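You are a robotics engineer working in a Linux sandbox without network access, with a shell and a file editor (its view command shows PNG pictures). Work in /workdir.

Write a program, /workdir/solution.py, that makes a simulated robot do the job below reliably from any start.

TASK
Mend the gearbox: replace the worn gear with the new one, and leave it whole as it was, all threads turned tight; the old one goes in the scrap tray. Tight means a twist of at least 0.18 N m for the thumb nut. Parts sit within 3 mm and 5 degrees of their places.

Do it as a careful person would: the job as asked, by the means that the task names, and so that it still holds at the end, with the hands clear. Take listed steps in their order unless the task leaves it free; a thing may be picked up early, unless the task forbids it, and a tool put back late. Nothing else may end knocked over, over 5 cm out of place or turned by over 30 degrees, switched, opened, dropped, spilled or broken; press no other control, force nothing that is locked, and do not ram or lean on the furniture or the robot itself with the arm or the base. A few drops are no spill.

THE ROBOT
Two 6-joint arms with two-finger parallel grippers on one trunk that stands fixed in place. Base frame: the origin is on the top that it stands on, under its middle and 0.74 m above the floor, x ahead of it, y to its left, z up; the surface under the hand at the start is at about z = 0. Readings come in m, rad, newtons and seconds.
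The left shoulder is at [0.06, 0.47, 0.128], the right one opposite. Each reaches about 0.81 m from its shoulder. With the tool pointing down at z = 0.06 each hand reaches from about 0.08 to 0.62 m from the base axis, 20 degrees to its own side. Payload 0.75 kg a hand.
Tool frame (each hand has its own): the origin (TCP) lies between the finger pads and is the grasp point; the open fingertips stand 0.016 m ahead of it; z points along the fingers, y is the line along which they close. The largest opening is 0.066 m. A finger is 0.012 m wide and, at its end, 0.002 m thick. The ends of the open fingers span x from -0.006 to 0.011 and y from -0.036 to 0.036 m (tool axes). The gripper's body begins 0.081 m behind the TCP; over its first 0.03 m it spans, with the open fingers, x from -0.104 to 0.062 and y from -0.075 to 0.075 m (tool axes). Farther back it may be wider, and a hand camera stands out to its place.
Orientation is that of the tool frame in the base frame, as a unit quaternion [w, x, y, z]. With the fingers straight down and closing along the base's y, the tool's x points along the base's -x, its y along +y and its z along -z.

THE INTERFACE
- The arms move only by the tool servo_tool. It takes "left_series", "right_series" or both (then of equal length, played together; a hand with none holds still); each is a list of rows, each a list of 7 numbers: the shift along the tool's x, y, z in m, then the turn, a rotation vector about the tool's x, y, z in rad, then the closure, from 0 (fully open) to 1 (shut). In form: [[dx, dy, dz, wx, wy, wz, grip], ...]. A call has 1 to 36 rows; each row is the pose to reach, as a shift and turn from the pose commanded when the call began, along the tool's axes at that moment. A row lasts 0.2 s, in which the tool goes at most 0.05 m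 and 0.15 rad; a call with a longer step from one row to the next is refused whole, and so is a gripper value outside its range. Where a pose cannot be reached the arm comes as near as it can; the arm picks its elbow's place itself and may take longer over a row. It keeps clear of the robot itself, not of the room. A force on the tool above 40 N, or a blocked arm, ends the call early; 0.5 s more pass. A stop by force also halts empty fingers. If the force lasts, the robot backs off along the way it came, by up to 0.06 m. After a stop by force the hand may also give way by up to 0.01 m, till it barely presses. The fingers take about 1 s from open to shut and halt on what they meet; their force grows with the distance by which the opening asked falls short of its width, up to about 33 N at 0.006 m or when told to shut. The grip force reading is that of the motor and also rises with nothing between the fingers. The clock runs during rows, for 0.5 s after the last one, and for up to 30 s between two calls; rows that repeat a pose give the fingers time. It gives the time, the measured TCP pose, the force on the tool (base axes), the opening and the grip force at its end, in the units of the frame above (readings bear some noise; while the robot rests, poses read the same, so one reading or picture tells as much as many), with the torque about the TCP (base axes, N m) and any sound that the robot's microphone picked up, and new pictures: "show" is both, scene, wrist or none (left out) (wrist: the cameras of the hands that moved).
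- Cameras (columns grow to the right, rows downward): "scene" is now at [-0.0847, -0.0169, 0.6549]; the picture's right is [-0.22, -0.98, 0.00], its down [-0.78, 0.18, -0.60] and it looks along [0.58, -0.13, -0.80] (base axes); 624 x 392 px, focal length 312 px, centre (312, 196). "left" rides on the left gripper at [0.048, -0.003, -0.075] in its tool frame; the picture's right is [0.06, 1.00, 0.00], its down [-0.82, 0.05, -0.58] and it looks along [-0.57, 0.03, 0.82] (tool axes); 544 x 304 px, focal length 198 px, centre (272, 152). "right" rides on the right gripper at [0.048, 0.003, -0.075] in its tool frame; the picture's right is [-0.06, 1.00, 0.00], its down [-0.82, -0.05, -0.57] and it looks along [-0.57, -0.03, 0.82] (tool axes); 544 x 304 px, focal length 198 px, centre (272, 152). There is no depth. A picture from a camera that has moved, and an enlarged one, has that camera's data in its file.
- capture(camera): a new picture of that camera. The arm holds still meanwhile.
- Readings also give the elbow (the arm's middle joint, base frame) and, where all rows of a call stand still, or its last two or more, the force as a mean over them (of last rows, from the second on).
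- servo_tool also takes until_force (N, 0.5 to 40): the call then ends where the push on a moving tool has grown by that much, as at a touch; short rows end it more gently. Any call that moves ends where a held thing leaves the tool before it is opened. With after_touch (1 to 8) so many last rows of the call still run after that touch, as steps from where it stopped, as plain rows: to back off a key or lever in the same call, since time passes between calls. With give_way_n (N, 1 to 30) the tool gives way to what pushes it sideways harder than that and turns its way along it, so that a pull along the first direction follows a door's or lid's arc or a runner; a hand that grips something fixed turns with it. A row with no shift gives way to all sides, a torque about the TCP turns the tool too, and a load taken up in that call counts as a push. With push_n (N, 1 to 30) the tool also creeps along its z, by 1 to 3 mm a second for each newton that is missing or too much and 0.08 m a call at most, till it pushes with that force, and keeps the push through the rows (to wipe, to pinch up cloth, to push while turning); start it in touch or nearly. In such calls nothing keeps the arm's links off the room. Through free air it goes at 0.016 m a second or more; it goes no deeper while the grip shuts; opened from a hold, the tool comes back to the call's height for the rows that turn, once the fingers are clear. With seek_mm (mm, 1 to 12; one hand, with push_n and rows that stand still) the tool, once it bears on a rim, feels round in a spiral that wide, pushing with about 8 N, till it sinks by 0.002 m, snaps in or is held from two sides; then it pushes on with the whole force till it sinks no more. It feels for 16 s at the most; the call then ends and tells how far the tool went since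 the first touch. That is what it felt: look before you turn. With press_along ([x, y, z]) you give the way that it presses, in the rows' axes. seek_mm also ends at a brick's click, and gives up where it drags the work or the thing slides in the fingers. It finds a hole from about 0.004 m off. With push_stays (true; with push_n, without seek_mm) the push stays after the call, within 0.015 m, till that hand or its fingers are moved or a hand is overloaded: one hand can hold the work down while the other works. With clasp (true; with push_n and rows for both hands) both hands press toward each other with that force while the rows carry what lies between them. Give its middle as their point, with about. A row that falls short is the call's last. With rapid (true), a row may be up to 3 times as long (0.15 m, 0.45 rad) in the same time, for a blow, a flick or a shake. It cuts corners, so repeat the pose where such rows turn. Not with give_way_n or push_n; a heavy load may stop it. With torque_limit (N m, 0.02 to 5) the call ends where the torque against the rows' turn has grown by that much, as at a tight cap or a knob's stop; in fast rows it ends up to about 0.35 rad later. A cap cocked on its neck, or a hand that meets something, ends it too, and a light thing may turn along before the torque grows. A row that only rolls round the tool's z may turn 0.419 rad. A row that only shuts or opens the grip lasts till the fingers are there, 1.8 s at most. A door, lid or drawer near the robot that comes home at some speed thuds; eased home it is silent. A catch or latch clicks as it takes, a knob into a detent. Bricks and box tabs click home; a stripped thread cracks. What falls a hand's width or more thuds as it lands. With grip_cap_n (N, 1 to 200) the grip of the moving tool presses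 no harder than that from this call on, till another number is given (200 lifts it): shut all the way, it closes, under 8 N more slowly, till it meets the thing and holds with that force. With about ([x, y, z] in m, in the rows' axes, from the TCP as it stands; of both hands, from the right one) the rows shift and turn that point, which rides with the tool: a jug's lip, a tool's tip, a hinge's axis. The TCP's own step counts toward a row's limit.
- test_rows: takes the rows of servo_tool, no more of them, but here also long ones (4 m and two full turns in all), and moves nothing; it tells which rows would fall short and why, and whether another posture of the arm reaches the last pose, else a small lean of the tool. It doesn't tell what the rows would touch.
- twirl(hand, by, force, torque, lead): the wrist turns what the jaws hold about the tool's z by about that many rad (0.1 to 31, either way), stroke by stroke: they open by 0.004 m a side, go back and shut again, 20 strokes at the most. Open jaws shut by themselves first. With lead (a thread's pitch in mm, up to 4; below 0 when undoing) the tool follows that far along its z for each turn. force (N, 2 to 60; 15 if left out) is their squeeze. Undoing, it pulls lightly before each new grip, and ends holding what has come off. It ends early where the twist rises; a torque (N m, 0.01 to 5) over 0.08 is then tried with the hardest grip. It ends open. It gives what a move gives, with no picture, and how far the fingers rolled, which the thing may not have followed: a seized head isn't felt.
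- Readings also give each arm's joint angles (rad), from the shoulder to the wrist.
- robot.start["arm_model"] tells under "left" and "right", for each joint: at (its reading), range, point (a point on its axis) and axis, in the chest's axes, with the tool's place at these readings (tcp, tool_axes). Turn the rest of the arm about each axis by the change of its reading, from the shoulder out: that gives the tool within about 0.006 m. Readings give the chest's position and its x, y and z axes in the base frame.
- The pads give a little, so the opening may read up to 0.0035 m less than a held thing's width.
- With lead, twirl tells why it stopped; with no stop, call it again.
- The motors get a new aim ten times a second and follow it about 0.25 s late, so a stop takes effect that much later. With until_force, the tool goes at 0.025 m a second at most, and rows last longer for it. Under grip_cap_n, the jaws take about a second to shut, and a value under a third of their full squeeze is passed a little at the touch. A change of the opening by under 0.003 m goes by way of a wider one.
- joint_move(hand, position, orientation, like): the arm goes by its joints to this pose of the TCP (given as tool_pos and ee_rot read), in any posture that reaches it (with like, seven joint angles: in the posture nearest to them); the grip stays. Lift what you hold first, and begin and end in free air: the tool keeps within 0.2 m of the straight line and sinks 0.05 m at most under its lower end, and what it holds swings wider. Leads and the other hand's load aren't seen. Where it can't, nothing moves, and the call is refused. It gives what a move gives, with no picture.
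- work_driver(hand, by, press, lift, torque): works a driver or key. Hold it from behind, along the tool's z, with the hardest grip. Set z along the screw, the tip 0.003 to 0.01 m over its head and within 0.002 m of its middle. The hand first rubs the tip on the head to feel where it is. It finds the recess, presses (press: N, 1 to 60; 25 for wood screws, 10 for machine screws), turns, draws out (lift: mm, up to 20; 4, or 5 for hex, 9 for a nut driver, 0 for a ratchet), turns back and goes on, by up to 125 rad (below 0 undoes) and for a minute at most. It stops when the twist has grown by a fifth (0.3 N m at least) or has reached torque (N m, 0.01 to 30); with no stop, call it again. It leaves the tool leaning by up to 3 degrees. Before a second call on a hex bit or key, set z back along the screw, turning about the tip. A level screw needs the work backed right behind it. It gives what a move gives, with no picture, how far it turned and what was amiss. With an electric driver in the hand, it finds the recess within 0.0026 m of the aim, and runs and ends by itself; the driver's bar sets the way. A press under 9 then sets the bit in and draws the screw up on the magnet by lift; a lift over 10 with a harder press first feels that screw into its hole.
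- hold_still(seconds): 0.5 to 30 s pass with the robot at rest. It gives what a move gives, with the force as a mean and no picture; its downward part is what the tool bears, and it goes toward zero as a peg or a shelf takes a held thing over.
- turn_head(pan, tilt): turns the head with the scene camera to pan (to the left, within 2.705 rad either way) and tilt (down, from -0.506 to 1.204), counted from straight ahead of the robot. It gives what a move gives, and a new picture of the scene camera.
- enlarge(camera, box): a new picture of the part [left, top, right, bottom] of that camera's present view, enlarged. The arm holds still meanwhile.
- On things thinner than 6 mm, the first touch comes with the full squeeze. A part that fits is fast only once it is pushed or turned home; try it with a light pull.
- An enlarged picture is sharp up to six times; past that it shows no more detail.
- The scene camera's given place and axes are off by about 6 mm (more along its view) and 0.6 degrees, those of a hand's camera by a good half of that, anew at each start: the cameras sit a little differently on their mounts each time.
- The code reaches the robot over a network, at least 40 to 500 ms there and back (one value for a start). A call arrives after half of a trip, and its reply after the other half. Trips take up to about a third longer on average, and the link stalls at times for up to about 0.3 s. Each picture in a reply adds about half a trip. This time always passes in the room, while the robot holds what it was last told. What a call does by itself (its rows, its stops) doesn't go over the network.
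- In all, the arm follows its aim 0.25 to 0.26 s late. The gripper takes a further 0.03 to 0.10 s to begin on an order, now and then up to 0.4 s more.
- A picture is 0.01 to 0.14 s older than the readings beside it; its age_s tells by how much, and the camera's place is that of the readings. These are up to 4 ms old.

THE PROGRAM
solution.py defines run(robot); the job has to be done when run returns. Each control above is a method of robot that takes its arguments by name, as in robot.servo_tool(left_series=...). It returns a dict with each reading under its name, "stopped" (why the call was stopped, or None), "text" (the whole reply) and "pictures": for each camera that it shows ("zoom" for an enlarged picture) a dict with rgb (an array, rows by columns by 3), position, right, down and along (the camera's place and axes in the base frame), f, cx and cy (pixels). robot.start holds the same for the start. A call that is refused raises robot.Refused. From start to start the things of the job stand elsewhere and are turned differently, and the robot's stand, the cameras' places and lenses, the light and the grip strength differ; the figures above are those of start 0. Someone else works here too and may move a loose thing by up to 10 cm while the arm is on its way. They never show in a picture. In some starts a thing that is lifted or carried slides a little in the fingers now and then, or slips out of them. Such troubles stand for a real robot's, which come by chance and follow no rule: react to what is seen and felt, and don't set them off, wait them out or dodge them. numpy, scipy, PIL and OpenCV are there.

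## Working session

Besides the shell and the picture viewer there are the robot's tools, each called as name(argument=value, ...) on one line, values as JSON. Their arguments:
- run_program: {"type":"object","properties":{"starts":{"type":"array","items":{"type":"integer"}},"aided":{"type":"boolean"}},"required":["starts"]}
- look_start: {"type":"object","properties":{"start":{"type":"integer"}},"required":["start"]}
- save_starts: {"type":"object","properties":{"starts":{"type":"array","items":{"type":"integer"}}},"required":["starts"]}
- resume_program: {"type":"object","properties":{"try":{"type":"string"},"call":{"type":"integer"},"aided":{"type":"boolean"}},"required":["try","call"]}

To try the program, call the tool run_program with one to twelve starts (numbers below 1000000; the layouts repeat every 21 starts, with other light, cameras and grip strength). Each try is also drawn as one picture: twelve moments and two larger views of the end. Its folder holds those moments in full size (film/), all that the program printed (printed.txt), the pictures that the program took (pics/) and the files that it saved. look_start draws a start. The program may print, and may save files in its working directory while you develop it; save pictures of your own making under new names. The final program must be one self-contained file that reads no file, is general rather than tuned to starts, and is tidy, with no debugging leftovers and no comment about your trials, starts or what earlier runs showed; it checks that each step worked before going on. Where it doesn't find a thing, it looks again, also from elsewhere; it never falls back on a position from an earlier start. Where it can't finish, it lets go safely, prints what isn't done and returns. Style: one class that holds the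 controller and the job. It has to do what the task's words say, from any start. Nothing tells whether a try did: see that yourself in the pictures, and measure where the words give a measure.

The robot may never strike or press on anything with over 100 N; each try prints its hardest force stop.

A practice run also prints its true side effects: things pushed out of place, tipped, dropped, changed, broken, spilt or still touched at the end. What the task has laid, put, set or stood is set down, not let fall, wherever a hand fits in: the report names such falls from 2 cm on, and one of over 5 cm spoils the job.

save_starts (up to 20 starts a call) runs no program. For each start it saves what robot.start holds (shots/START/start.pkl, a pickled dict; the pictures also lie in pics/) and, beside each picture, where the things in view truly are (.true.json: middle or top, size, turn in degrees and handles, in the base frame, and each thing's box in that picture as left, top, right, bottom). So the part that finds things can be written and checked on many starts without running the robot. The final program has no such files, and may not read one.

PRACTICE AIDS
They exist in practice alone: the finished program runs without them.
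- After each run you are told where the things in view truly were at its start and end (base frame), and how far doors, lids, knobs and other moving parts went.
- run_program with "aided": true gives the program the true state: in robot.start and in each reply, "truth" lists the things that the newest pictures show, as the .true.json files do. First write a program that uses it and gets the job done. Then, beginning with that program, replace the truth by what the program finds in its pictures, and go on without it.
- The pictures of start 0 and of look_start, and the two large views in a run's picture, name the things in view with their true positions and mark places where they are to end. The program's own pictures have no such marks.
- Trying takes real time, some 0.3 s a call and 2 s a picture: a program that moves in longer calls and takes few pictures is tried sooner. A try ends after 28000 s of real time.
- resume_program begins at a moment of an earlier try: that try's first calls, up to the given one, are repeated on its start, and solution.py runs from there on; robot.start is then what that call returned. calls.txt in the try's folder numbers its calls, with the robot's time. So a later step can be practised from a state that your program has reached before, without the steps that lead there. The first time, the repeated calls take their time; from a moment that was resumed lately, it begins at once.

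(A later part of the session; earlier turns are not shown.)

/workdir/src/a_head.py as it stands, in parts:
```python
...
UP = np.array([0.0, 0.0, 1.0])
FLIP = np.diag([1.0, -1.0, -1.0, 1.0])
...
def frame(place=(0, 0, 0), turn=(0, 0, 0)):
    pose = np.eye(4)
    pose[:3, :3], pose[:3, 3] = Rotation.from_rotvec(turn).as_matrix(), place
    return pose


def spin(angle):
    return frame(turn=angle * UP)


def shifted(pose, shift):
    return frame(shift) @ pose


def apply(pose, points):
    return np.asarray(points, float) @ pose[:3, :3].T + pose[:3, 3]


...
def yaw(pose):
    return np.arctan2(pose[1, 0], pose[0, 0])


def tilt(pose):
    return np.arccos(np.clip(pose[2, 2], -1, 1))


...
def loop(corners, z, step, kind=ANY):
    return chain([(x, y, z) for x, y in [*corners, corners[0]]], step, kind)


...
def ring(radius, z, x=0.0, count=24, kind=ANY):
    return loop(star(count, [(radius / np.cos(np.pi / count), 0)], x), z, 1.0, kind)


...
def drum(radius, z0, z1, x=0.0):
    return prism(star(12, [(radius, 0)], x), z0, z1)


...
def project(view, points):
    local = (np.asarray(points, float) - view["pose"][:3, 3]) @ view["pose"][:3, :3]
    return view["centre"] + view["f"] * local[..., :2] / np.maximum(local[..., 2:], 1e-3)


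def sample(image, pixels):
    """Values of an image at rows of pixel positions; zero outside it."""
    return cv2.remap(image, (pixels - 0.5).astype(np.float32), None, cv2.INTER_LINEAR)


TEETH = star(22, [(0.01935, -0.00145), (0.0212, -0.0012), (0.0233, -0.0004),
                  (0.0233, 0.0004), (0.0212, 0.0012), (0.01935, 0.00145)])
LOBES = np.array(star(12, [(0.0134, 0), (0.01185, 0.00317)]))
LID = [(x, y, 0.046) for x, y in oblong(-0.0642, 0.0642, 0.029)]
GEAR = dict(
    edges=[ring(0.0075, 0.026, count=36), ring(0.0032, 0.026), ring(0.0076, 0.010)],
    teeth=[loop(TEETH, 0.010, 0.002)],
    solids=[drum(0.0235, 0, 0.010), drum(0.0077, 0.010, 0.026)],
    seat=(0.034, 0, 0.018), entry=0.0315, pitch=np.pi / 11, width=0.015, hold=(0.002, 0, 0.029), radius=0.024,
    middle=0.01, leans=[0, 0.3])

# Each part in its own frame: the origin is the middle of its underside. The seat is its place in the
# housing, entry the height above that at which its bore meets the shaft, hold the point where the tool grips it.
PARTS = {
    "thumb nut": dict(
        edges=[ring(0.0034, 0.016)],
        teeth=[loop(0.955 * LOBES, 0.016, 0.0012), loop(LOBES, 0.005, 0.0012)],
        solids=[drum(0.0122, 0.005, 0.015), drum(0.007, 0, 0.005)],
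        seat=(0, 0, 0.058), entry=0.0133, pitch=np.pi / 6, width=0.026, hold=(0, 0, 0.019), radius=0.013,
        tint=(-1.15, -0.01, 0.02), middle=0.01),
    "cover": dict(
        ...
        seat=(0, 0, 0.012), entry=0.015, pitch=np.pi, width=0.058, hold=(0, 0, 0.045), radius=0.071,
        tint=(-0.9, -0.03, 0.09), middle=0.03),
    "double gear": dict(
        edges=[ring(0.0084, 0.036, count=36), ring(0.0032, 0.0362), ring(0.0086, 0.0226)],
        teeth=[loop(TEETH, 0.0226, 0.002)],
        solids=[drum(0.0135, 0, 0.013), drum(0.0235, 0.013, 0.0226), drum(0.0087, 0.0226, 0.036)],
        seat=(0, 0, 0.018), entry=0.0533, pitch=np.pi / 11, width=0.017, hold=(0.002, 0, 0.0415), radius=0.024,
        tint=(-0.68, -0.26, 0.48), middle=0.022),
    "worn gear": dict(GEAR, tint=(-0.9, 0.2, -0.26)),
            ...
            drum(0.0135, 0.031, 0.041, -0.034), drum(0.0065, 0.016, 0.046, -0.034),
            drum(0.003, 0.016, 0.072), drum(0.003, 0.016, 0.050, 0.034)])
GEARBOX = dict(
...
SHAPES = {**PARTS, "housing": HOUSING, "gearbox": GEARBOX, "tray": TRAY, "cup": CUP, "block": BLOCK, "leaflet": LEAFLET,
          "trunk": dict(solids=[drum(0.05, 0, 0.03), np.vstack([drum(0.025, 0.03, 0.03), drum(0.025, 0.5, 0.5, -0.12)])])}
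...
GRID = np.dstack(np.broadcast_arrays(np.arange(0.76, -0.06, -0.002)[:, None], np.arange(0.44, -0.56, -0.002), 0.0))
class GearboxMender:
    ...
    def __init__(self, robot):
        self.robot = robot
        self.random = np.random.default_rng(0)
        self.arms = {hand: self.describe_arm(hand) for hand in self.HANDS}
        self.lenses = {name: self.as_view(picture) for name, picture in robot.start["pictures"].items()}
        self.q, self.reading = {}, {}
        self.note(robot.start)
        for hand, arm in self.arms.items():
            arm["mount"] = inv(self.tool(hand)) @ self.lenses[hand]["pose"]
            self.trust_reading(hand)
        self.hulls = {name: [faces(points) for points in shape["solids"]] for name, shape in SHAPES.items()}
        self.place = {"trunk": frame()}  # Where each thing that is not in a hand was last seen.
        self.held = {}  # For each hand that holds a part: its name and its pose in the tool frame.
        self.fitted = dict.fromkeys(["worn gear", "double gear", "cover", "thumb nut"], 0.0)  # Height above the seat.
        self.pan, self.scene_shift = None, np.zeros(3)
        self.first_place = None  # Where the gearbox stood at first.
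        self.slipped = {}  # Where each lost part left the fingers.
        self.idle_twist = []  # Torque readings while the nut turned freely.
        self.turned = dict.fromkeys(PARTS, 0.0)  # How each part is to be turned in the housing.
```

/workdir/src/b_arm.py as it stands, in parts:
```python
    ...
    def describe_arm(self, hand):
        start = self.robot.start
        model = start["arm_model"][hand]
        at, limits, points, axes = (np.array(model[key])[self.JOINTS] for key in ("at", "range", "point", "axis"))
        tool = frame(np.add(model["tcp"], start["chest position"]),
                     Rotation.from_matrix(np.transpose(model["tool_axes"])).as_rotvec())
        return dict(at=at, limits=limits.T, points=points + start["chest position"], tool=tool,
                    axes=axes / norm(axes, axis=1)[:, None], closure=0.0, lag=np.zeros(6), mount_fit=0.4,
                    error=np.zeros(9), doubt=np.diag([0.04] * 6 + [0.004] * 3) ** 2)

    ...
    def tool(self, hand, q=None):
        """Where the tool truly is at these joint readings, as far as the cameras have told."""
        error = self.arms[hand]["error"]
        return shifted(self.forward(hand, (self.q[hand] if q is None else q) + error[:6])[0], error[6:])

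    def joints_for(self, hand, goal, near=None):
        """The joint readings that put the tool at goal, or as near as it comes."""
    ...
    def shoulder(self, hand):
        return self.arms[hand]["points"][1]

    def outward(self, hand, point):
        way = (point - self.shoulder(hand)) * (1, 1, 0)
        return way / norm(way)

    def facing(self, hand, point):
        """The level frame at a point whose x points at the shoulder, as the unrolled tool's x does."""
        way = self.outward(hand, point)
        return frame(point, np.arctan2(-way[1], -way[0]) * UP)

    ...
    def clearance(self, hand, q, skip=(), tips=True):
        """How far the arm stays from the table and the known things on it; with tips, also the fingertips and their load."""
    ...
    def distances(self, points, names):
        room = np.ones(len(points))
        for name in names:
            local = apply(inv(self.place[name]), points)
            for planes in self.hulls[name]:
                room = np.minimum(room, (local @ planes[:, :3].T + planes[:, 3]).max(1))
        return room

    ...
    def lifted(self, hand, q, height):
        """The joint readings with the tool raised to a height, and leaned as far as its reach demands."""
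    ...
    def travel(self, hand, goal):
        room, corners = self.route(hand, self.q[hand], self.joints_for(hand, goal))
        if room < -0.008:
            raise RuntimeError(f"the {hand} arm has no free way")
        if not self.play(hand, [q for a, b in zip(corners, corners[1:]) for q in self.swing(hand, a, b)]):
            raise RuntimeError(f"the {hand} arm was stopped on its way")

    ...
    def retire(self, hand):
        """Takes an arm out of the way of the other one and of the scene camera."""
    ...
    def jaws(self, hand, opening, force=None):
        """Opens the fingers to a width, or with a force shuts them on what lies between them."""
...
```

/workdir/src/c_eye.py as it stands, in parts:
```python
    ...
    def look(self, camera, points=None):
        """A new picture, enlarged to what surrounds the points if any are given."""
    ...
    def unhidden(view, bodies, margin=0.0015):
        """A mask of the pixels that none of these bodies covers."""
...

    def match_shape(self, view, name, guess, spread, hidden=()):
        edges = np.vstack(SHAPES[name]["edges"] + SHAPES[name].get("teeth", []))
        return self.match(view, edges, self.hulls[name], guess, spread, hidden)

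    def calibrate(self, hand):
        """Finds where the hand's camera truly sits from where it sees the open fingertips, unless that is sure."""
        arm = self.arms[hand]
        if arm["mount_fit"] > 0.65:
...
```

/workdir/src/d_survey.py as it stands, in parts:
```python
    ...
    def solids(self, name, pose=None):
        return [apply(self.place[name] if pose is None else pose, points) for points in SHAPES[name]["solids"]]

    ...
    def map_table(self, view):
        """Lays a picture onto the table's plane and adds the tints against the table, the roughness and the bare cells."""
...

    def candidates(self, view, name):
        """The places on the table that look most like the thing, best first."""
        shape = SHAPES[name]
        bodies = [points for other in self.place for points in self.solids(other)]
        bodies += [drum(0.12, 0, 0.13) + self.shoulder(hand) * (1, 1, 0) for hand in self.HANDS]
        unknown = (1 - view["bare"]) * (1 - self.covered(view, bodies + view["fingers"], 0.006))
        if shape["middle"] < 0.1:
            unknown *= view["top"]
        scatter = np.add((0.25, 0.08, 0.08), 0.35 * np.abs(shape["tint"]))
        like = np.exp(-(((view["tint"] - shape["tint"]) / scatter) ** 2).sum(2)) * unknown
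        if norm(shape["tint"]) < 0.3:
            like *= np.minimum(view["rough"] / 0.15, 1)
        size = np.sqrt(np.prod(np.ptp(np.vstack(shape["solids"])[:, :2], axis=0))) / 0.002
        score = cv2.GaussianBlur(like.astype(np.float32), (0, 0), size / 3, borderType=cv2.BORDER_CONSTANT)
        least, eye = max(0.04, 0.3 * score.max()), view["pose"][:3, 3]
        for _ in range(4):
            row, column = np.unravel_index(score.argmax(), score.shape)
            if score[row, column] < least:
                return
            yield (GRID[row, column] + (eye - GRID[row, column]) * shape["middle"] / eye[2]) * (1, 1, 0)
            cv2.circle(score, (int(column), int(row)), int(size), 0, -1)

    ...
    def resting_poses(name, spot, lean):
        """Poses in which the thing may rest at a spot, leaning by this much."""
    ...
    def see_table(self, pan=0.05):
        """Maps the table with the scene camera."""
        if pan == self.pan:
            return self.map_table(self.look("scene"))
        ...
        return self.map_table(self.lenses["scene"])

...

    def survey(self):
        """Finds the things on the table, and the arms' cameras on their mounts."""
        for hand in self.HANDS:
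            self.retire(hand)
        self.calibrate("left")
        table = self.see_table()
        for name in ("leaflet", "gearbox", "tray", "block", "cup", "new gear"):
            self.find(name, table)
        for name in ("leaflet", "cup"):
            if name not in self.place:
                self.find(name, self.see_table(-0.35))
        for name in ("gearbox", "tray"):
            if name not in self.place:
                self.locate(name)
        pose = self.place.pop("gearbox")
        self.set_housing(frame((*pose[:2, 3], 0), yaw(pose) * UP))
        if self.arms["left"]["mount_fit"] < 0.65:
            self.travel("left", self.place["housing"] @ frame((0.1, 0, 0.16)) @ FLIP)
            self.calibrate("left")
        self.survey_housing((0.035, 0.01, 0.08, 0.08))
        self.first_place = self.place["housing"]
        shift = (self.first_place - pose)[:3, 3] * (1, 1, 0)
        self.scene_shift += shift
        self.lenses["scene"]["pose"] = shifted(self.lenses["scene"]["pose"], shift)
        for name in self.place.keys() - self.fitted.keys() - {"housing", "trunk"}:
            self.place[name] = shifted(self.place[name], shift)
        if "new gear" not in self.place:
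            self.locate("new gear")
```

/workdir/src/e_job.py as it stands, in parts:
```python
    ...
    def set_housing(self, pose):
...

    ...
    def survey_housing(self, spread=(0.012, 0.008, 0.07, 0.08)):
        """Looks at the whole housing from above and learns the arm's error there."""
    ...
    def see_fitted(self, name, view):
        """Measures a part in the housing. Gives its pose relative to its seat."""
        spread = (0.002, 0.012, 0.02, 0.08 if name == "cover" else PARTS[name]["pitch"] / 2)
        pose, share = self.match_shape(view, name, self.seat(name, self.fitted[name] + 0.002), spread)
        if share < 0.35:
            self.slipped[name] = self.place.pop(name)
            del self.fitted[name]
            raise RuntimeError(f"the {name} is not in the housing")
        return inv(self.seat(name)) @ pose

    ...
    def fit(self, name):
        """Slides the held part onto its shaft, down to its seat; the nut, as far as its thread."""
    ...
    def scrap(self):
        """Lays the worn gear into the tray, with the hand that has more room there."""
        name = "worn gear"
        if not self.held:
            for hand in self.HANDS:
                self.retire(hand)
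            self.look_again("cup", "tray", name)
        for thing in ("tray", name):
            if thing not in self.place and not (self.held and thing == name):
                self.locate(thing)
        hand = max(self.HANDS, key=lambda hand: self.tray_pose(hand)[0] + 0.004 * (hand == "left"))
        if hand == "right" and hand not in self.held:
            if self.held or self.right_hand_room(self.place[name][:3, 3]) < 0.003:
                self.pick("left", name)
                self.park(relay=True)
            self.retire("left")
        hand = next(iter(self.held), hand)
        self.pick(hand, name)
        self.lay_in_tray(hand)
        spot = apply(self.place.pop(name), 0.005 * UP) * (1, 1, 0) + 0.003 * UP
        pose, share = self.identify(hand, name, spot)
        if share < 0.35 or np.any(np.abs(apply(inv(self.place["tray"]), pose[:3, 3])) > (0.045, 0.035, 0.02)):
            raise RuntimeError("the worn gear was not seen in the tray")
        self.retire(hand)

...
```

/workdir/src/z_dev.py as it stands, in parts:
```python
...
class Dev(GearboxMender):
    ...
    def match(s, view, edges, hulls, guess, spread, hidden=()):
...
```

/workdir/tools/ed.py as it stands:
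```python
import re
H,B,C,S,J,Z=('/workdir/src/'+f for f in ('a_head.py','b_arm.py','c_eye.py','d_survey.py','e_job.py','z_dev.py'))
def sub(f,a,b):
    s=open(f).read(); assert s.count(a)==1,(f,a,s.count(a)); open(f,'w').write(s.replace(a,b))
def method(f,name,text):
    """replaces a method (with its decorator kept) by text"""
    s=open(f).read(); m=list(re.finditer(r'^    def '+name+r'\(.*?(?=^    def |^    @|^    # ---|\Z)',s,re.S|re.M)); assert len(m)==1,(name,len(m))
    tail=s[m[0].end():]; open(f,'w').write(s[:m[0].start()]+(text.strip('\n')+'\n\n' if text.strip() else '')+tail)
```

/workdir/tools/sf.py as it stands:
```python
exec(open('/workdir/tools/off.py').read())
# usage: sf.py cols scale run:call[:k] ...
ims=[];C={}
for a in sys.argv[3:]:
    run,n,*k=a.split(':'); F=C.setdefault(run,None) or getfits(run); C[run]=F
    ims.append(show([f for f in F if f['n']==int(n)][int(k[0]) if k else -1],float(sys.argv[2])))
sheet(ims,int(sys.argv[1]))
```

```bash
cd /workdir; grep PROBE runs/027_start*/log.txt; grep -B22 -m1 "before double gear \[-5.78" runs/027_start19/log.txt | sed -e 's/ F \[.*//' | cut -c1-110; echo; grep -B24 -m1 "before thumb nut \[-5.22" runs/027_start27/log.txt | sed -e 's/ F \[.*//'| cut -c1-110;  grep "truth drive" runs/027_start19/log.txt | uniq;  grep -n "settle [678]" runs/027_start*/log.txt | wc -l; grep -c settle runs/027_start*/log.txt
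```

```text
runs/027_start19/log.txt:#39 t82 PROBE first [-0.14, -0.11, -0.07, -0.07, -0.08, -0.06, -0.05, -0.05, -0.07]
runs/027_start19/log.txt:#662 t1081 PROBE last [-0.3, -0.26, -0.26, -0.24, -0.18, -0.18, -0.14, -0.13, -0.12]
runs/027_start27/log.txt:#60 t100 PROBE first [-0.12, -0.1, -0.1, -0.12, -0.1, -0.06, -0.06, -0.06, -0.05]
runs/027_start27/log.txt:#706 t912 PROBE last [-0.3, -0.24, -0.25, -0.2, -0.17, -0.13, -0.15, -0.16, -0.09]
#344 t593    fit housing [-0.23  0.63  0.09] [-0.    0.    0.02] 0.66
#344 t593    before double gear [ 4.11  0.05 59.01]
#345 t598    at double gear [ 3.93 -0.28 52.63] [-0.14 -0.03 -0.18]
#345 t598    before double gear [ 3.93 -0.28 52.63]
#346 t599    at double gear [ 3.3  -0.14 52.63] [-0.14 -0.03 -0.18]
#346 t599 TRY double gear (3, 0) 0
#349 t603    settle 2 [ 0.27 -0.35  1.51] [-0.33 -0.02 -0.02]
#350 t603    fit double gear held [-0.05  0.   -0.08] [ 0.17 -0.12 -0.02] 0.75
#350 t603    grasp double gear [ 2.1  -0.12 40.71] axis [1.   0.18] gap 0.017
#351 t603    fit housing [-1.29  0.93 -0.29] [ 0.   -0.    0.05] 0.64
#353 t608    settle 2 [0.62 0.28 2.32] [-0.57 -0.01  0.16]
#354 t608    fit double gear held [0.   0.   0.01] [ 0.13  0.05 -0.01] 0.75
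#354 t608    grasp double gear [ 2.08 -0.18 40.7 ] axis [1.05 0.32] gap 0.017
#355 t608    fit housing [-0.95 -1.06  0.18] [-0.    0.    0.03] 0.58
#355 t608    fit housing [-0.99 -1.06  0.2 ] [0.   0.   0.04] 0.57
#355 t608    fit housing [-2.74 -1.07  0.23] [-0.   -0.    0.07] 0.63
#356 t612    settle 1 [-0.3  -0.7  -0.07] [-1.16 -0.53 -0.2 ]
#357 t612    fit double gear held [-0.01  0.01 -0.01] [-0.04 -0.11  0.01] 0.78
#357 t612    grasp double gear [ 2.12 -0.17 40.71] axis [0.94 0.28] gap 0.017
#358 t612    fit housing [ 0.24  0.69 -0.08] [-0.    0.   -0.07] 0.58
#358 t612    fit housing [ 1.66  0.68 -0.14] [ 0.   0.  -0.1] 0.6
#358 t612    fit housing [ 4.32  0.68 -0.04] [-0.   -0.   -0.08] 0.65
#358 t612    before double gear [-5.78  0.07 59.25]

#573 t725    fit housing [-0.06  0.14  1.32] [-0.    0.   -0.22] 0.95
#573 t725    before thumb nut [-0.95  0.67 19.12]
#574 t728    at thumb nut [-0.54 -0.24  4.71] [-0.33 -1.21 -0.01]
#574 t728 TRY thumb nut (-1, 0) 1
#575 t728    fit thumb nut held [1.21 0.06 1.7 ] [0.21 0.93 0.14] 0.94
#575 t728    grasp thumb nut [-0.94 -0.21 19.31] axis [2.77 1.6 ] gap 0.0241
#576 t728    fit housing [-0.31  0.16 -0.  ] [-0.    0.   -0.09] 0.94
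#576 t728 ENTERED
#576 t728    at thumb nut [ 0.76 -0.28  6.44] [-0.11 -0.28  0.22]
#582 t735    settle 5 [ 0.18 -0.54 -1.96] [0.56 0.28 0.18]
#583 t735    fit thumb nut held [-1.37 -0.13 -2.25] [-0.06  0.11  0.21] 0.78
#583 t735    grasp thumb nut [-2.44 -0.12 21.49] axis [2.88 1.54] gap 0.0241
#584 t735    fit housing [-1.89 -1.14  1.99] [0.   0.   0.55] 0.42
#584 t735    fit housing [-2.08 -2.31  1.95] [ 0.   0.  -0.4] 0.6
#584 t735    fit housing [-3.41 -2.89  0.51] [-0.   -0.   -0.25] 0.64
#592 t746    settle 8 [-0.3   0.11  5.36] [-0.76 -2.4  -0.1 ]
#593 t746    fit thumb nut held [-0.62 -0.05 -1.14] [ 0.15 -1.23  0.65] 0.47
#593 t746    fit thumb nut held [-0.06 -0.03 -0.37] [-0.29 -5.18  0.82] 0.8
#593 t746    grasp thumb nut [-1.49 -0.06 21.86] axis [-2.3   1.32] gap 0.0241
#594 t746    fit housing [ 4.09  0.54 -0.37] [-0.   -0.    0.26] 0.69
#598 t752    settle 4 [-0.44 -0.06 -0.56] [-0.24 -0.06 -0.06]
#599 t752    fit thumb nut held [-0.03  0.   -0.06] [ 0.02 -0.08  0.25] 0.79
#599 t752    grasp thumb nut [-1.51 -0.07 21.92] axis [-2.37  1.35] gap 0.0241
#600 t752    fit housing [ 6.81  0.06 -0.19] [ 0.   -0.    0.05] 0.9
#600 t752    before thumb nut [-5.22  0.31 18.87]
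      truth drive housing [0.383, 0.055, 0.036] 135.0 0
      truth drive housing [0.375, 0.067, 0.036] 135.0 0
      truth drive housing [0.375, 0.066, 0.036] 135.0 0
6
runs/027_start19/log.txt:87
runs/027_start27/log.txt:82
```

```bash
cd /workdir; grep -E "STEP|truth drive" runs/027_start19/log.txt | cut -c1-70 | paste - - | tr -s ' '; python tools/sf.py 2 1.15 027_start19:351 027_start19:355:1 027_start19:355:2 027_start19:358:0 027_start19:358:2 027_start27:584:2
```

```text
#0 t0 STEP survey	 truth drive housing [0.383, 0.055, 0.036] 135.0 0
#16 t52 STEP bring_into_reach	 truth drive housing [0.383, 0.055, 0.036] 135.0 0
#16 t52 STEP unscrew	 truth drive housing [0.383, 0.055, 0.036] 135.0 0
#99 t208 STEP take_out thumb nut	 truth drive housing [0.383, 0.055, 0.036] 135.0 0
#117 t237 STEP take_out cover	 truth drive housing [0.383, 0.055, 0.036] 135.0 0
#136 t270 STEP take_out double gear	 truth drive housing [0.383, 0.055, 0.036] 135.0 0
#156 t306 STEP take_out worn gear	 truth drive housing [0.383, 0.055, 0.036] 135.0 0
#173 t345 STEP put_in new gear	 truth drive housing [0.383, 0.055, 0.036] 135.0 0
#283 t504 STEP put_in double gear	 truth drive housing [0.383, 0.055, 0.036] 135.0 0
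#393 t666 STEP put_in cover	 truth drive housing [0.383, 0.055, 0.036] 135.0 0
#426 t718 STEP put_in thumb nut	 truth drive housing [0.375, 0.067, 0.036] 135.0 0
#565 t901 STEP screw_on	 truth drive housing [0.375, 0.066, 0.036] 135.0 0
#665 t1086 STEP put_back	 truth drive housing [0.375, 0.066, 0.036] 135.0 0
#665 t1086 STEP scrap	 truth drive housing [0.375, 0.066, 0.036] 135.0 0
```

View /tmp/m.png

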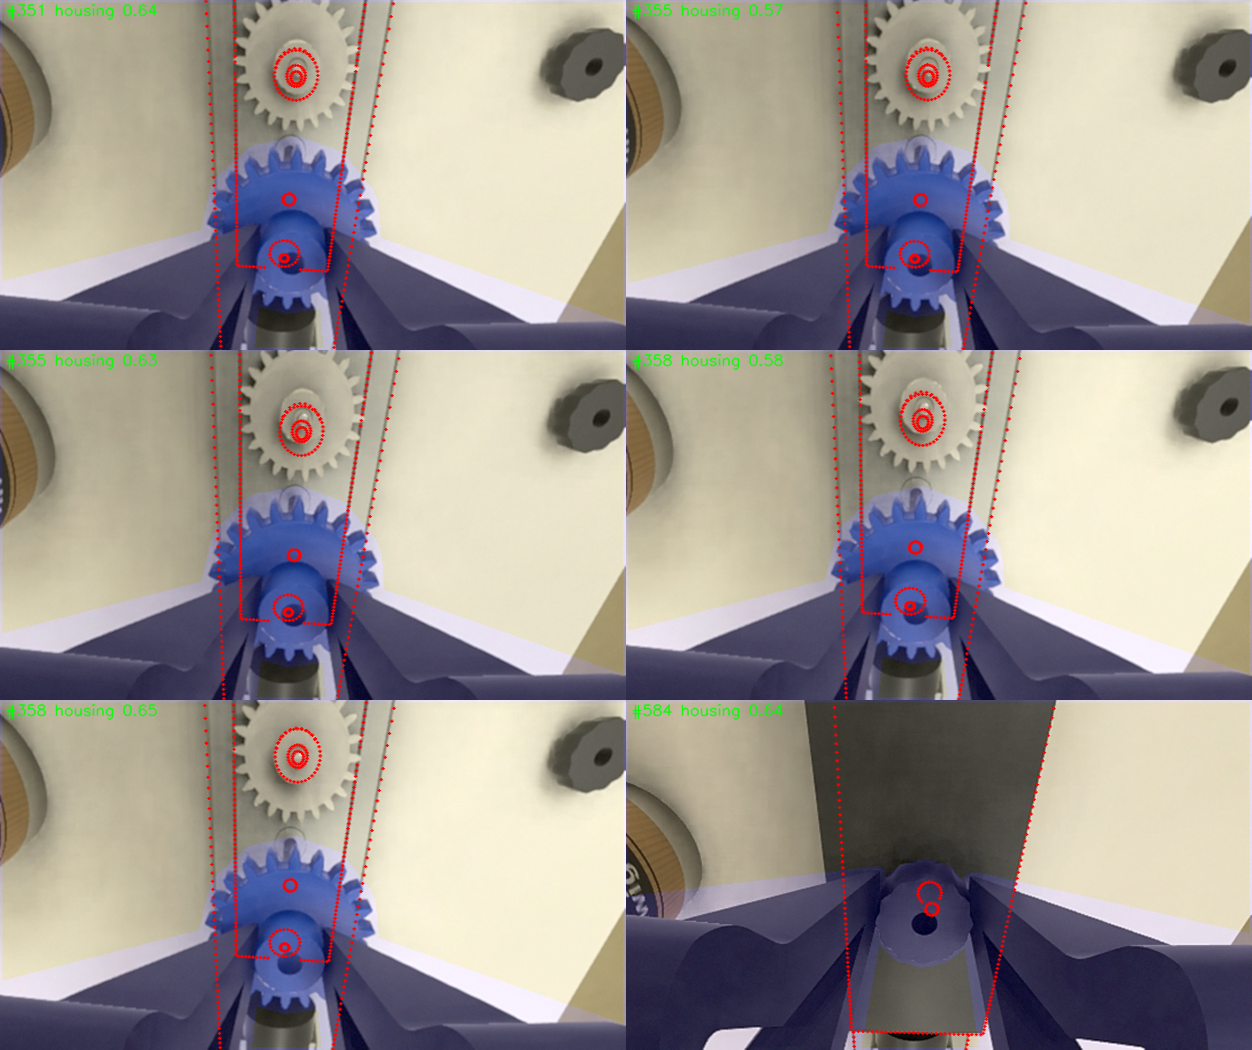

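```bash
cd /workdir; awk '/STEP put_in cover/{f=1} /STEP put_in thumb/{f=0} f' runs/027_start19/log.txt | grep -v "truth [tbwp]" | cut -c1-150;  for r in 025_start0 026_start26 026_start27 026_start30 027_start27; do echo $r; awk '/STEP put_in cover/{f=1} /STEP put_in thumb/{f=0} f' runs/$r/log.txt | grep -E "settle|housing|held" | cut -c1-100 | tail -n +7; done
```

```text
#393 t666 STEP put_in cover
#394 t669    route left 19 top 105 to [299.78 290.58  95.  ]
#396 t673    fit cover [ 0.67 -3.47 -1.41] [ 0.3  -0.32 -0.06] 0.95
#396 t673    route left 23 top 95 to [329.48 272.77  63.59]
#398 t676    fit cover [-0.46  3.16  0.76] [-0.2  -0.26 -0.05] 0.93
#400 t680    settle 2 [-0.17 -0.29  0.07] [-0.6   0.29  0.6 ]
#401 t680    fit cover [ 0.28 -0.53 -0.22] [-0.09  0.03  0.27] 0.88
#403 t684    settle 2 [ 0.44 -0.53  0.53] [-0.44 -0.07 -0.15]
#406 t688    fit cover held [-0.11 -0.02  0.06] [-0.01  0.01 -0.28] 0.9
#406 t688    grasp cover [ 0.46  0.22 45.47] axis [-0.16 -0.25] gap 0.0572
#406 t688    route left 24 top 138 to [388.   176.63 137.93]
#408 t691    fit housing [-9.35 -2.62  0.01] [0.56 0.51 0.2 ] 0.64
#408 t691    route left 28 top 146 to [354.37  87.92 130.93]
#410 t695    fit cover held [ 0.4  -0.02 -0.01] [-0.2   0.19  0.06] 0.99
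#410 t695    grasp cover [ 0.7   0.39 45.47] axis [ 0.03 -0.45] gap 0.0572
#411 t698    settle 1 [-0.5  -0.34 -0.88] [ 0.06 -0.31 -0.01]
#412 t698    fit cover held [-0.14  0.04 -0.  ] [-0.07 -0.05 -0.02] 0.84
#412 t698    grasp cover [ 0.6   0.42 45.48] axis [-0.02 -0.52] gap 0.0572
#418 t707    settle 6 [ 0.62  0.33 -1.77] [ 0.22 -0.09 -0.36]
#419 t707    fit cover held [ 0.17 -0.02  0.03] [ 0.15  0.05 -0.01] 0.9
#419 t707    grasp cover [ 0.73  0.32 45.44] axis [ 0.03 -0.38] gap 0.0572
#419 t707    before cover [-0.1  -0.67 62.27]
#420 t710    at cover [-0.11 -0.3  10.06] [-0.07 -0.75 -0.75] F [-0.8, 0.0, -0.2] T [0.03, -0.03, 0.02]
#420 t710    before cover [-0.67 -0.24 53.06]
#421 t712    at cover [-0.51 -0.18  0.18] [-0.23 -1.29 -0.66] F [-3.2, 1.7, 2.7] T [-0.05, -0.23, 0.18]
#424 t716    route left 32 top 120 to [323.13 113.41 105.45]
#426 t718    fit housing [-0.82 -3.97 -1.06] [ 0.12 -0.36 -0.34] 0.82
#426 t718    fit cover [ 0.05  0.01 -1.88] [ 0.05 -0.11 -0.01] 0.89
#426 t718    seen cover [0.14 0.04 0.12] [ 0.05 -0.11 -0.01]
      truth drive housing [0.383, 0.055, 0.036] 135.0 0
      truth gear cover [0.354, 0.085, 0.035] 135.0 0
      truth gear [0.329, 0.109, 0.031] 70.0 0
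025_start0
#228 t372    fit cover held [-0.18  0.01 -0.07] [-0.04 -0.07 -0.  ] 0.96
#230 t376    settle 2 [ 0.43  0.22 -1.65] [ 0.47  0.47 -0.03]
#231 t376    fit cover held [-0.16 -0.03 -0.01] [ 0.22 -0.04 -0.  ] 0.89
#232 t377    settle 1 [ 0.08 -0.69  0.37] [-0.01 -0.2  -0.05]
#233 t377    fit cover held [ 0.14 -0.07  0.09] [0.35 0.06 0.01] 0.98
#240 t387    fit housing [-0.17 -0.83 -0.88] [ 0.2  -0.14  0.51] 0.84
      truth drive housing [0.418, 0.02, 0.036] 135.0 0
026_start26
#241 t392    fit cover held [-0.42  0.09 -0.06] [-0.2  -0.13 -0.04] 0.91
#242 t394    settle 1 [ 0.18 -0.69 -0.34] [-0.02 -0.04 -0.08]
#243 t394    fit cover held [ 0.38 -0.06  0.07] [ 0.29  0.07 -0.  ] 0.94
#250 t403    fit housing [-1.25 -0.31 -2.81] [-0.13 -0.14 -0.03] 0.83
      truth drive housing [0.418, 0.02, 0.036] 135.0 0
026_start27
#397 t553    fit cover held [-0.24 -0.01 -0.01] [ 0.08 -0.09  0.01] 0.98
#399 t556    settle 2 [-0.26  0.26  0.1 ] [-0.08 -0.05  0.25]
#400 t556    fit cover held [-0.03 -0.01  0.01] [ 0.06 -0.   -0.  ] 0.97
#407 t565    fit housing [-2.45 -1.7  -1.18] [ 0.23 -0.03 -0.26] 0.84
      truth drive housing [0.393, -0.032, 0.036] 137.0 0
026_start30
#276 t476    fit cover held [-0.    0.01 -0.02] [-0.02 -0.03 -0.01] 0.89
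#278 t480    settle 2 [-0.26 -0.21 -2.24] [-0.11 -0.35 -0.02]
#279 t480    fit cover held [-0.05 -0.02  0.02] [0.12 0.   0.  ] 0.93
#285 t488    settle 6 [-0.01 -0.15  1.31] [0.04 0.01 0.05]
#286 t488    fit cover held [-0.06 -0.   -0.01] [ 0.01 -0.03  0.  ] 0.99
#293 t498    fit housing [-0.94 -0.84 -0.18] [ 0.32 -0.01 -0.08] 0.82
      truth drive housing [0.404, -0.028, 0.036] 134.0 0
027_start27
#472 t619    fit cover held [ 0.02 -0.02  0.01] [0.11 0.   0.  ] 0.94
#477 t625    settle 5 [-0.36 -0.04  0.15] [-0.18  0.23  0.29]
#478 t625    fit cover held [0.   0.01 0.01] [-0.    0.01 -0.  ] 0.96
#485 t634    fit housing [-0.29 -1.48 -1.2 ] [-0.14  0.04 -0.05] 0.73
      truth drive housing [0.396, -0.031, 0.036] 137.0 0
```

```bash
cd /workdir; cp -r src /tmp/src_v1; python - <<'E'
exec(open('/workdir/tools/ed.py').read())
# ---- models
sub(H,'''    teeth=[loop(TEETH, 0.010, 0.002)],
''','''    teeth=[loop(TEETH, 0.010, 0.002)],
    under=[loop(TEETH, 0, 0.002), ring(0.0032, 0)],
''')
sub(H,'''    middle=0.01, leans=[0, 0.3])''','''    middle=0.01, rim=(0.005, 0.045), leans=LEANS)''')
sub(H,'''GEAR = dict(''','''LEANS = (0, 0.3, np.pi, 0.8, 2.35, np.pi / 2)  # The tilts at which a round part comes to rest.
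GEAR = dict(''')
sub(H,'''loop(LOBES, 0.005, 0.0012)],
''','''loop(LOBES, 0.005, 0.0012)],
        under=[loop(LOBES, 0.005, 0.0012), ring(0.007, 0), ring(0.003, 0)],
''')
sub(H,'''tint=(-1.15, -0.01, 0.02), middle=0.01)''','''tint=(-1.15, -0.01, 0.02), middle=0.01, rim=(0.0105, 0.026), leans=LEANS)''')
sub(H,'''tint=(-0.9, -0.03, 0.09), middle=0.03)''','''tint=(-0.9, -0.03, 0.09), middle=0.03, leans=LEANS[:2])''')
sub(H,'''        teeth=[loop(TEETH, 0.0226, 0.002)],
''','''        teeth=[loop(TEETH, 0.0226, 0.002)],
        under=[loop(TEETH, 0.013, 0.002), ring(0.0032, 0)],
''')
sub(H,'''tint=(-0.68, -0.26, 0.48), middle=0.022)''','''tint=(-0.68, -0.26, 0.48), middle=0.02, rim=(0.018, 0.045), leans=LEANS)''')
sub(H,'''hold the point where the tool grips it.
''','''hold the point where the tool grips it,
# and rim the height and width at which it is gripped when it has toppled.
''')
sub(H,'''drum(0.003, 0.016, 0.072), drum(0.003, 0.016, 0.050, 0.034)])''','''drum(0.003, 0.016, 0.072), drum(0.003, 0.016, 0.050, 0.034)],
    tint=(-0.8, -0.02, 0.05), middle=0.02, pitch=2 * np.pi)''')
sub(H,'''        self.slipped = {}  # Where each lost part left the fingers.
''','''        self.lost = {}  # Where each lost thing was last known to be.
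''')
sub(H,'''        self.turned = dict.fromkeys(PARTS, 0.0)  # How each part is to be turned in the housing.
''','''        self.turned = dict.fromkeys(PARTS, 0.0)  # How each part is, or is to be, turned in the housing.
        self.toothed = None  # The gear in the housing whose teeth were last measured.
''')
sub(H,'''    TWIST = ''','''    TOPPLED = 0.55  # From this tilt on, a part is gripped by its rim and set upright.
    TWIST = ''')
sub(B,'closure=0.0, lag=np.zeros(6), mount_fit=0.4,','closure=0.0, width=0.0, lag=np.zeros(6), mount_fit=0.4,')
method(C,'match_shape','''
    def match_shape(self, view, name, guess, spread, hidden=()):
        shape = SHAPES[name]
        below = "under" in shape and apply(inv(guess), view["pose"][:3, 3])[2] < shape["middle"]
        edges = shape["under"] if below else shape["edges"] + shape.get("teeth", [])
        return self.match(view, np.vstack(edges), self.hulls[name], guess, spread, hidden)
''')
# ---- finding
method(S,'candidates','''
    def candidates(self, view, name, near=None):
        """The places that look most like the thing, best first: on the table, or near a point also on other things."""
        shape, eye = SHAPES[name], view["pose"][:3, 3]
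        others = self.place.keys() & {"trunk", "cup", "leaflet"} if near is not None else self.place
        bodies = [points for other in others for points in self.solids(other)]
        bodies += [drum(0.12, 0, 0.13) + self.shoulder(hand) * (1, 1, 0) for hand in self.HANDS]
        unknown = (1 - view["bare"]) * (1 - self.covered(view, bodies + view["fingers"], 0.006))
        if near is not None:
            unknown *= 0.15 + 0.85 * np.exp(-(norm((GRID - near)[..., :2], axis=2) / 0.07) ** 2)
        elif shape["middle"] < 0.1:
            unknown *= view["top"]
        scatter = np.add((0.25, 0.08, 0.08), 0.35 * np.abs(shape["tint"]))
        like = np.exp(-(((view["tint"] - shape["tint"]) / scatter) ** 2).sum(2)) * unknown
        if norm(shape["tint"]) < 0.3:
            like *= np.minimum(view["rough"] / 0.15, 1)
        size = np.sqrt(np.prod(np.ptp(np.vstack(shape["solids"])[:, :2], axis=0))) / 0.002
        score = cv2.GaussianBlur(like.astype(np.float32), (0, 0), size / 3, borderType=cv2.BORDER_CONSTANT)
        least = max(0.04, 0.3 * score.max())
        for _ in range(4):
            row, column = np.unravel_index(score.argmax(), score.shape)
            if score[row, column] < least:
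                return
            ray = GRID[row, column] + np.outer(np.arange(0.12, shape["middle"] - 1e-6, -0.001), (eye - GRID[row, column]) / eye[2])
            lands = self.distances(ray, self.place.keys() - {"tray", *others}) < shape["middle"]
            yield ray[np.argmax(lands) if lands.any() else -1] - shape["middle"] * UP
            cv2.circle(score, (int(column), int(row)), int(size), 0, -1)
''')
method(S,'identify','''
    def identify(self, camera, name, spot, table):
        """Fits the thing, turned any way, to a close picture of a spot. Gives its pose and how well it fits.

        A pose counts the less, the more it would hide of what the map shows as bare table or in another colour."""
        shape = SHAPES[name]
        size = norm(np.vstack(shape["solids"])[:, :2], axis=1).max()
        view = self.look(camera, drum(1.3 * size + 0.025, 0, 2 * shape["middle"]) + spot)
        eye = view["pose"][:3, 3]
        nearer = [points for other in self.place if other != name and size < 0.1 for points in self.solids(other)
                  if norm((points.mean(0) - eye)[:2]) < norm((spot - eye)[:2]) and points[:, 2].max() > spot[2] + 0.035]

        def rated(guess, spread):
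            pose, share = self.match_shape(view, name, guess, spread, nearer)
            shown = sample(self.unhidden(view, []), project(view, apply(pose, shape["edges"][0][:, :3]))[None]).mean()
            covered = self.covered(table, self.solids(name, pose)) - self.covered(table, []) > 0.5
            if not covered.any():
                return pose, 0.0
            share = share * min(1, shown / 0.7) - 1.5 * table["bare"][covered].mean()
            if name in PARTS:
                share -= 1.5 * max(0, norm((np.median(table["tint"][covered], axis=0) - shape["tint"])[1:]) - 0.2)
            return pose, share - 0.04 * np.sum(tilt(pose) > np.array([0.12, self.TOPPLED]))

        fits, rise = [], 0.005 + min(0.01, spot[2])
        level = np.array([0.012 + 0.3 * size, rise, 0.03, np.clip(shape["pitch"] / 2, 0.01, 0.3)])
        for lean in shape.get("leans", [0]):
            slant = min(0.35, 0.5 * np.sin(lean))
            spread = (0.006 + 0.2 * size, rise, slant, max(slant, level[3])) if slant > 0.1 else level
            fits += [rated(pose, spread) for pose in self.resting_poses(name, spot, lean)]
            if max(fit[1] for fit in fits) > 0.65:
                break
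        for narrow, turn in ((0.6, 0), (0.6, shape["pitch"] / 2), (0.2, 0)):
            pose, _ = max(fits, key=lambda fit: fit[1])
            fits.append(rated(pose @ spin(turn), level * (narrow, 1, 1 + 4 * (tilt(pose) > 0.12), narrow)))
        return max(fits, key=lambda fit: fit[1])
''')
method(S,'find','''
    def find(self, name, table, camera="scene", near=None):
        """Looks for a thing in a map of the table, and notes its place if it is there."""
        best = (None, 0.0)
        self.place.pop(name, None)
        for spot in self.candidates(table, name, near):
            best = max(best, self.identify(camera, name, spot, table), key=lambda fit: fit[1])
            if best[1] > 0.55:
                break
        if best[1] > 0.4:
            self.place[name] = best[0]
        return name in self.place
''')
method(S,'locate','''
    def find_by_hand(self, hand, name, point):
        """Looks for a thing near a point with a hand's camera."""
        beyond = max(0, norm((point - self.shoulder(hand))[:2]) - 0.51)
        spot = (point - beyond * self.outward(hand, point)) * (1, 1, 0) + 0.1 * UP
        low = self.joints_for(hand, self.facing(hand, spot) @ FLIP)
        above = max((self.lifted(hand, low, height) for height in (0.15, 0.2, 0.25, 0.3)),
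                    key=lambda q: min(self.clearance(hand, q), 0.015))
        self.jaws(hand, self.OPENING)
        self.travel(hand, self.tool(hand, above))
        return self.find(name, self.map_table(self.look(hand)), hand, point)

    def locate(self, name):
        """Searches the table for a thing: with the scene camera, turned this way and that, then with the left hand."""
        for hand in self.HANDS:
            self.retire(hand)
        if any(self.find(name, self.see_table(pan)) for pan in (0.05, -0.35, 0.4)):
            return
        for bearing, reach in ((-0.75, 0.5), (-1.15, 0.5), (-0.85, 0.34), (-1.3, 0.34), (-0.95, 0.62)):
            point = self.shoulder("left") * (1, 1, 0) + reach * np.array([np.cos(bearing), np.sin(bearing), 0])
            if self.find_by_hand("left", name, point):
                return
        raise RuntimeError(f"the {name} was not found")

    def find_housing(self):
        """Finds the housing with the scene camera. Gives by how much the left hand's camera sees it elsewhere."""
        name = "gearbox" if "cover" in self.fitted else "housing"
        if name not in self.place:
            self.locate(name)
        pose = self.place.pop(name)
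        self.set_housing(frame((*pose[:2, 3], 0), yaw(pose) * UP))
        if self.arms["left"]["mount_fit"] < 0.65:
            self.travel("left", self.place["housing"] @ frame((0.1, 0, 0.16)) @ FLIP)
            self.calibrate("left")
        self.survey_housing((0.035, 0.01, 0.08, 0.08))
        return (self.place["housing"] - pose)[:3, 3] * (1, 1, 0)
''')
method(S,'survey','''
    def survey(self):
        """Finds the things on the table."""
        for hand in self.HANDS:
            self.retire(hand)
        self.calibrate("left")
        self.place = {"trunk": frame()}
        table = self.see_table()
        for name in ("leaflet", "gearbox", "tray", "block", "cup", "new gear"):
            self.find(name, table)
        for name in ("leaflet", "cup"):
            if name not in self.place:
                self.find(name, self.see_table(-0.35))
        if "tray" not in self.place:
            self.locate("tray")
        shift = self.find_housing()
        self.first_place = self.place["housing"]
        self.scene_shift += shift
        self.lenses["scene"]["pose"] = shifted(self.lenses["scene"]["pose"], shift)
        for name in self.place.keys() - self.fitted.keys() - {"housing", "trunk"}:
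            self.place[name] = shifted(self.place[name], shift)
        if "new gear" not in self.place:
            self.locate("new gear")
''')
E
grep -n "slipped\|holds(\|roomiest\|grasp_pose\|identify(" src/e_job.py
```

```text
60:            self.slipped[name] = self.place.pop(name)
74:    def holds(self, hand, name):
80:        if not self.holds(hand, name):
91:    def grasp_pose(self, hand, name, pose, roll=0.0):
105:    def roomiest_roll(self, hand, name):
107:            goal = self.grasp_pose(hand, name, self.place[name], roll)
113:        """Finds a part that has slipped from the fingers or was moved: back on its shaft, or elsewhere."""
114:        last = self.slipped.get(name)
123:        self.slipped.pop(name, None)
139:            above = self.grasp_pose(hand, name, self.place[name], self.roomiest_roll(hand, name))
145:        roll = self.roomiest_roll(hand, name)
146:        self.travel(hand, self.grasp_pose(hand, name, self.place[name], roll) @ frame((0, 0, -0.02)))
152:            self.settle(hand, self.grasp_pose(hand, name, self.place[name], roll))
154:        if not self.holds(hand, name):
197:            goal = self.grasp_pose("right", "worn gear", frame(spot))
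290:        if not self.holds("left", "cover"):
319:        if not self.holds("left", "thumb nut"):
424:        if not self.holds("left", name):
525:        pose, share = self.identify(hand, name, spot)
533:            if hand in self.held and not self.holds(hand, self.held[hand][0]):
534:                self.slipped[self.held[hand][0]] = self.carried(hand)
```

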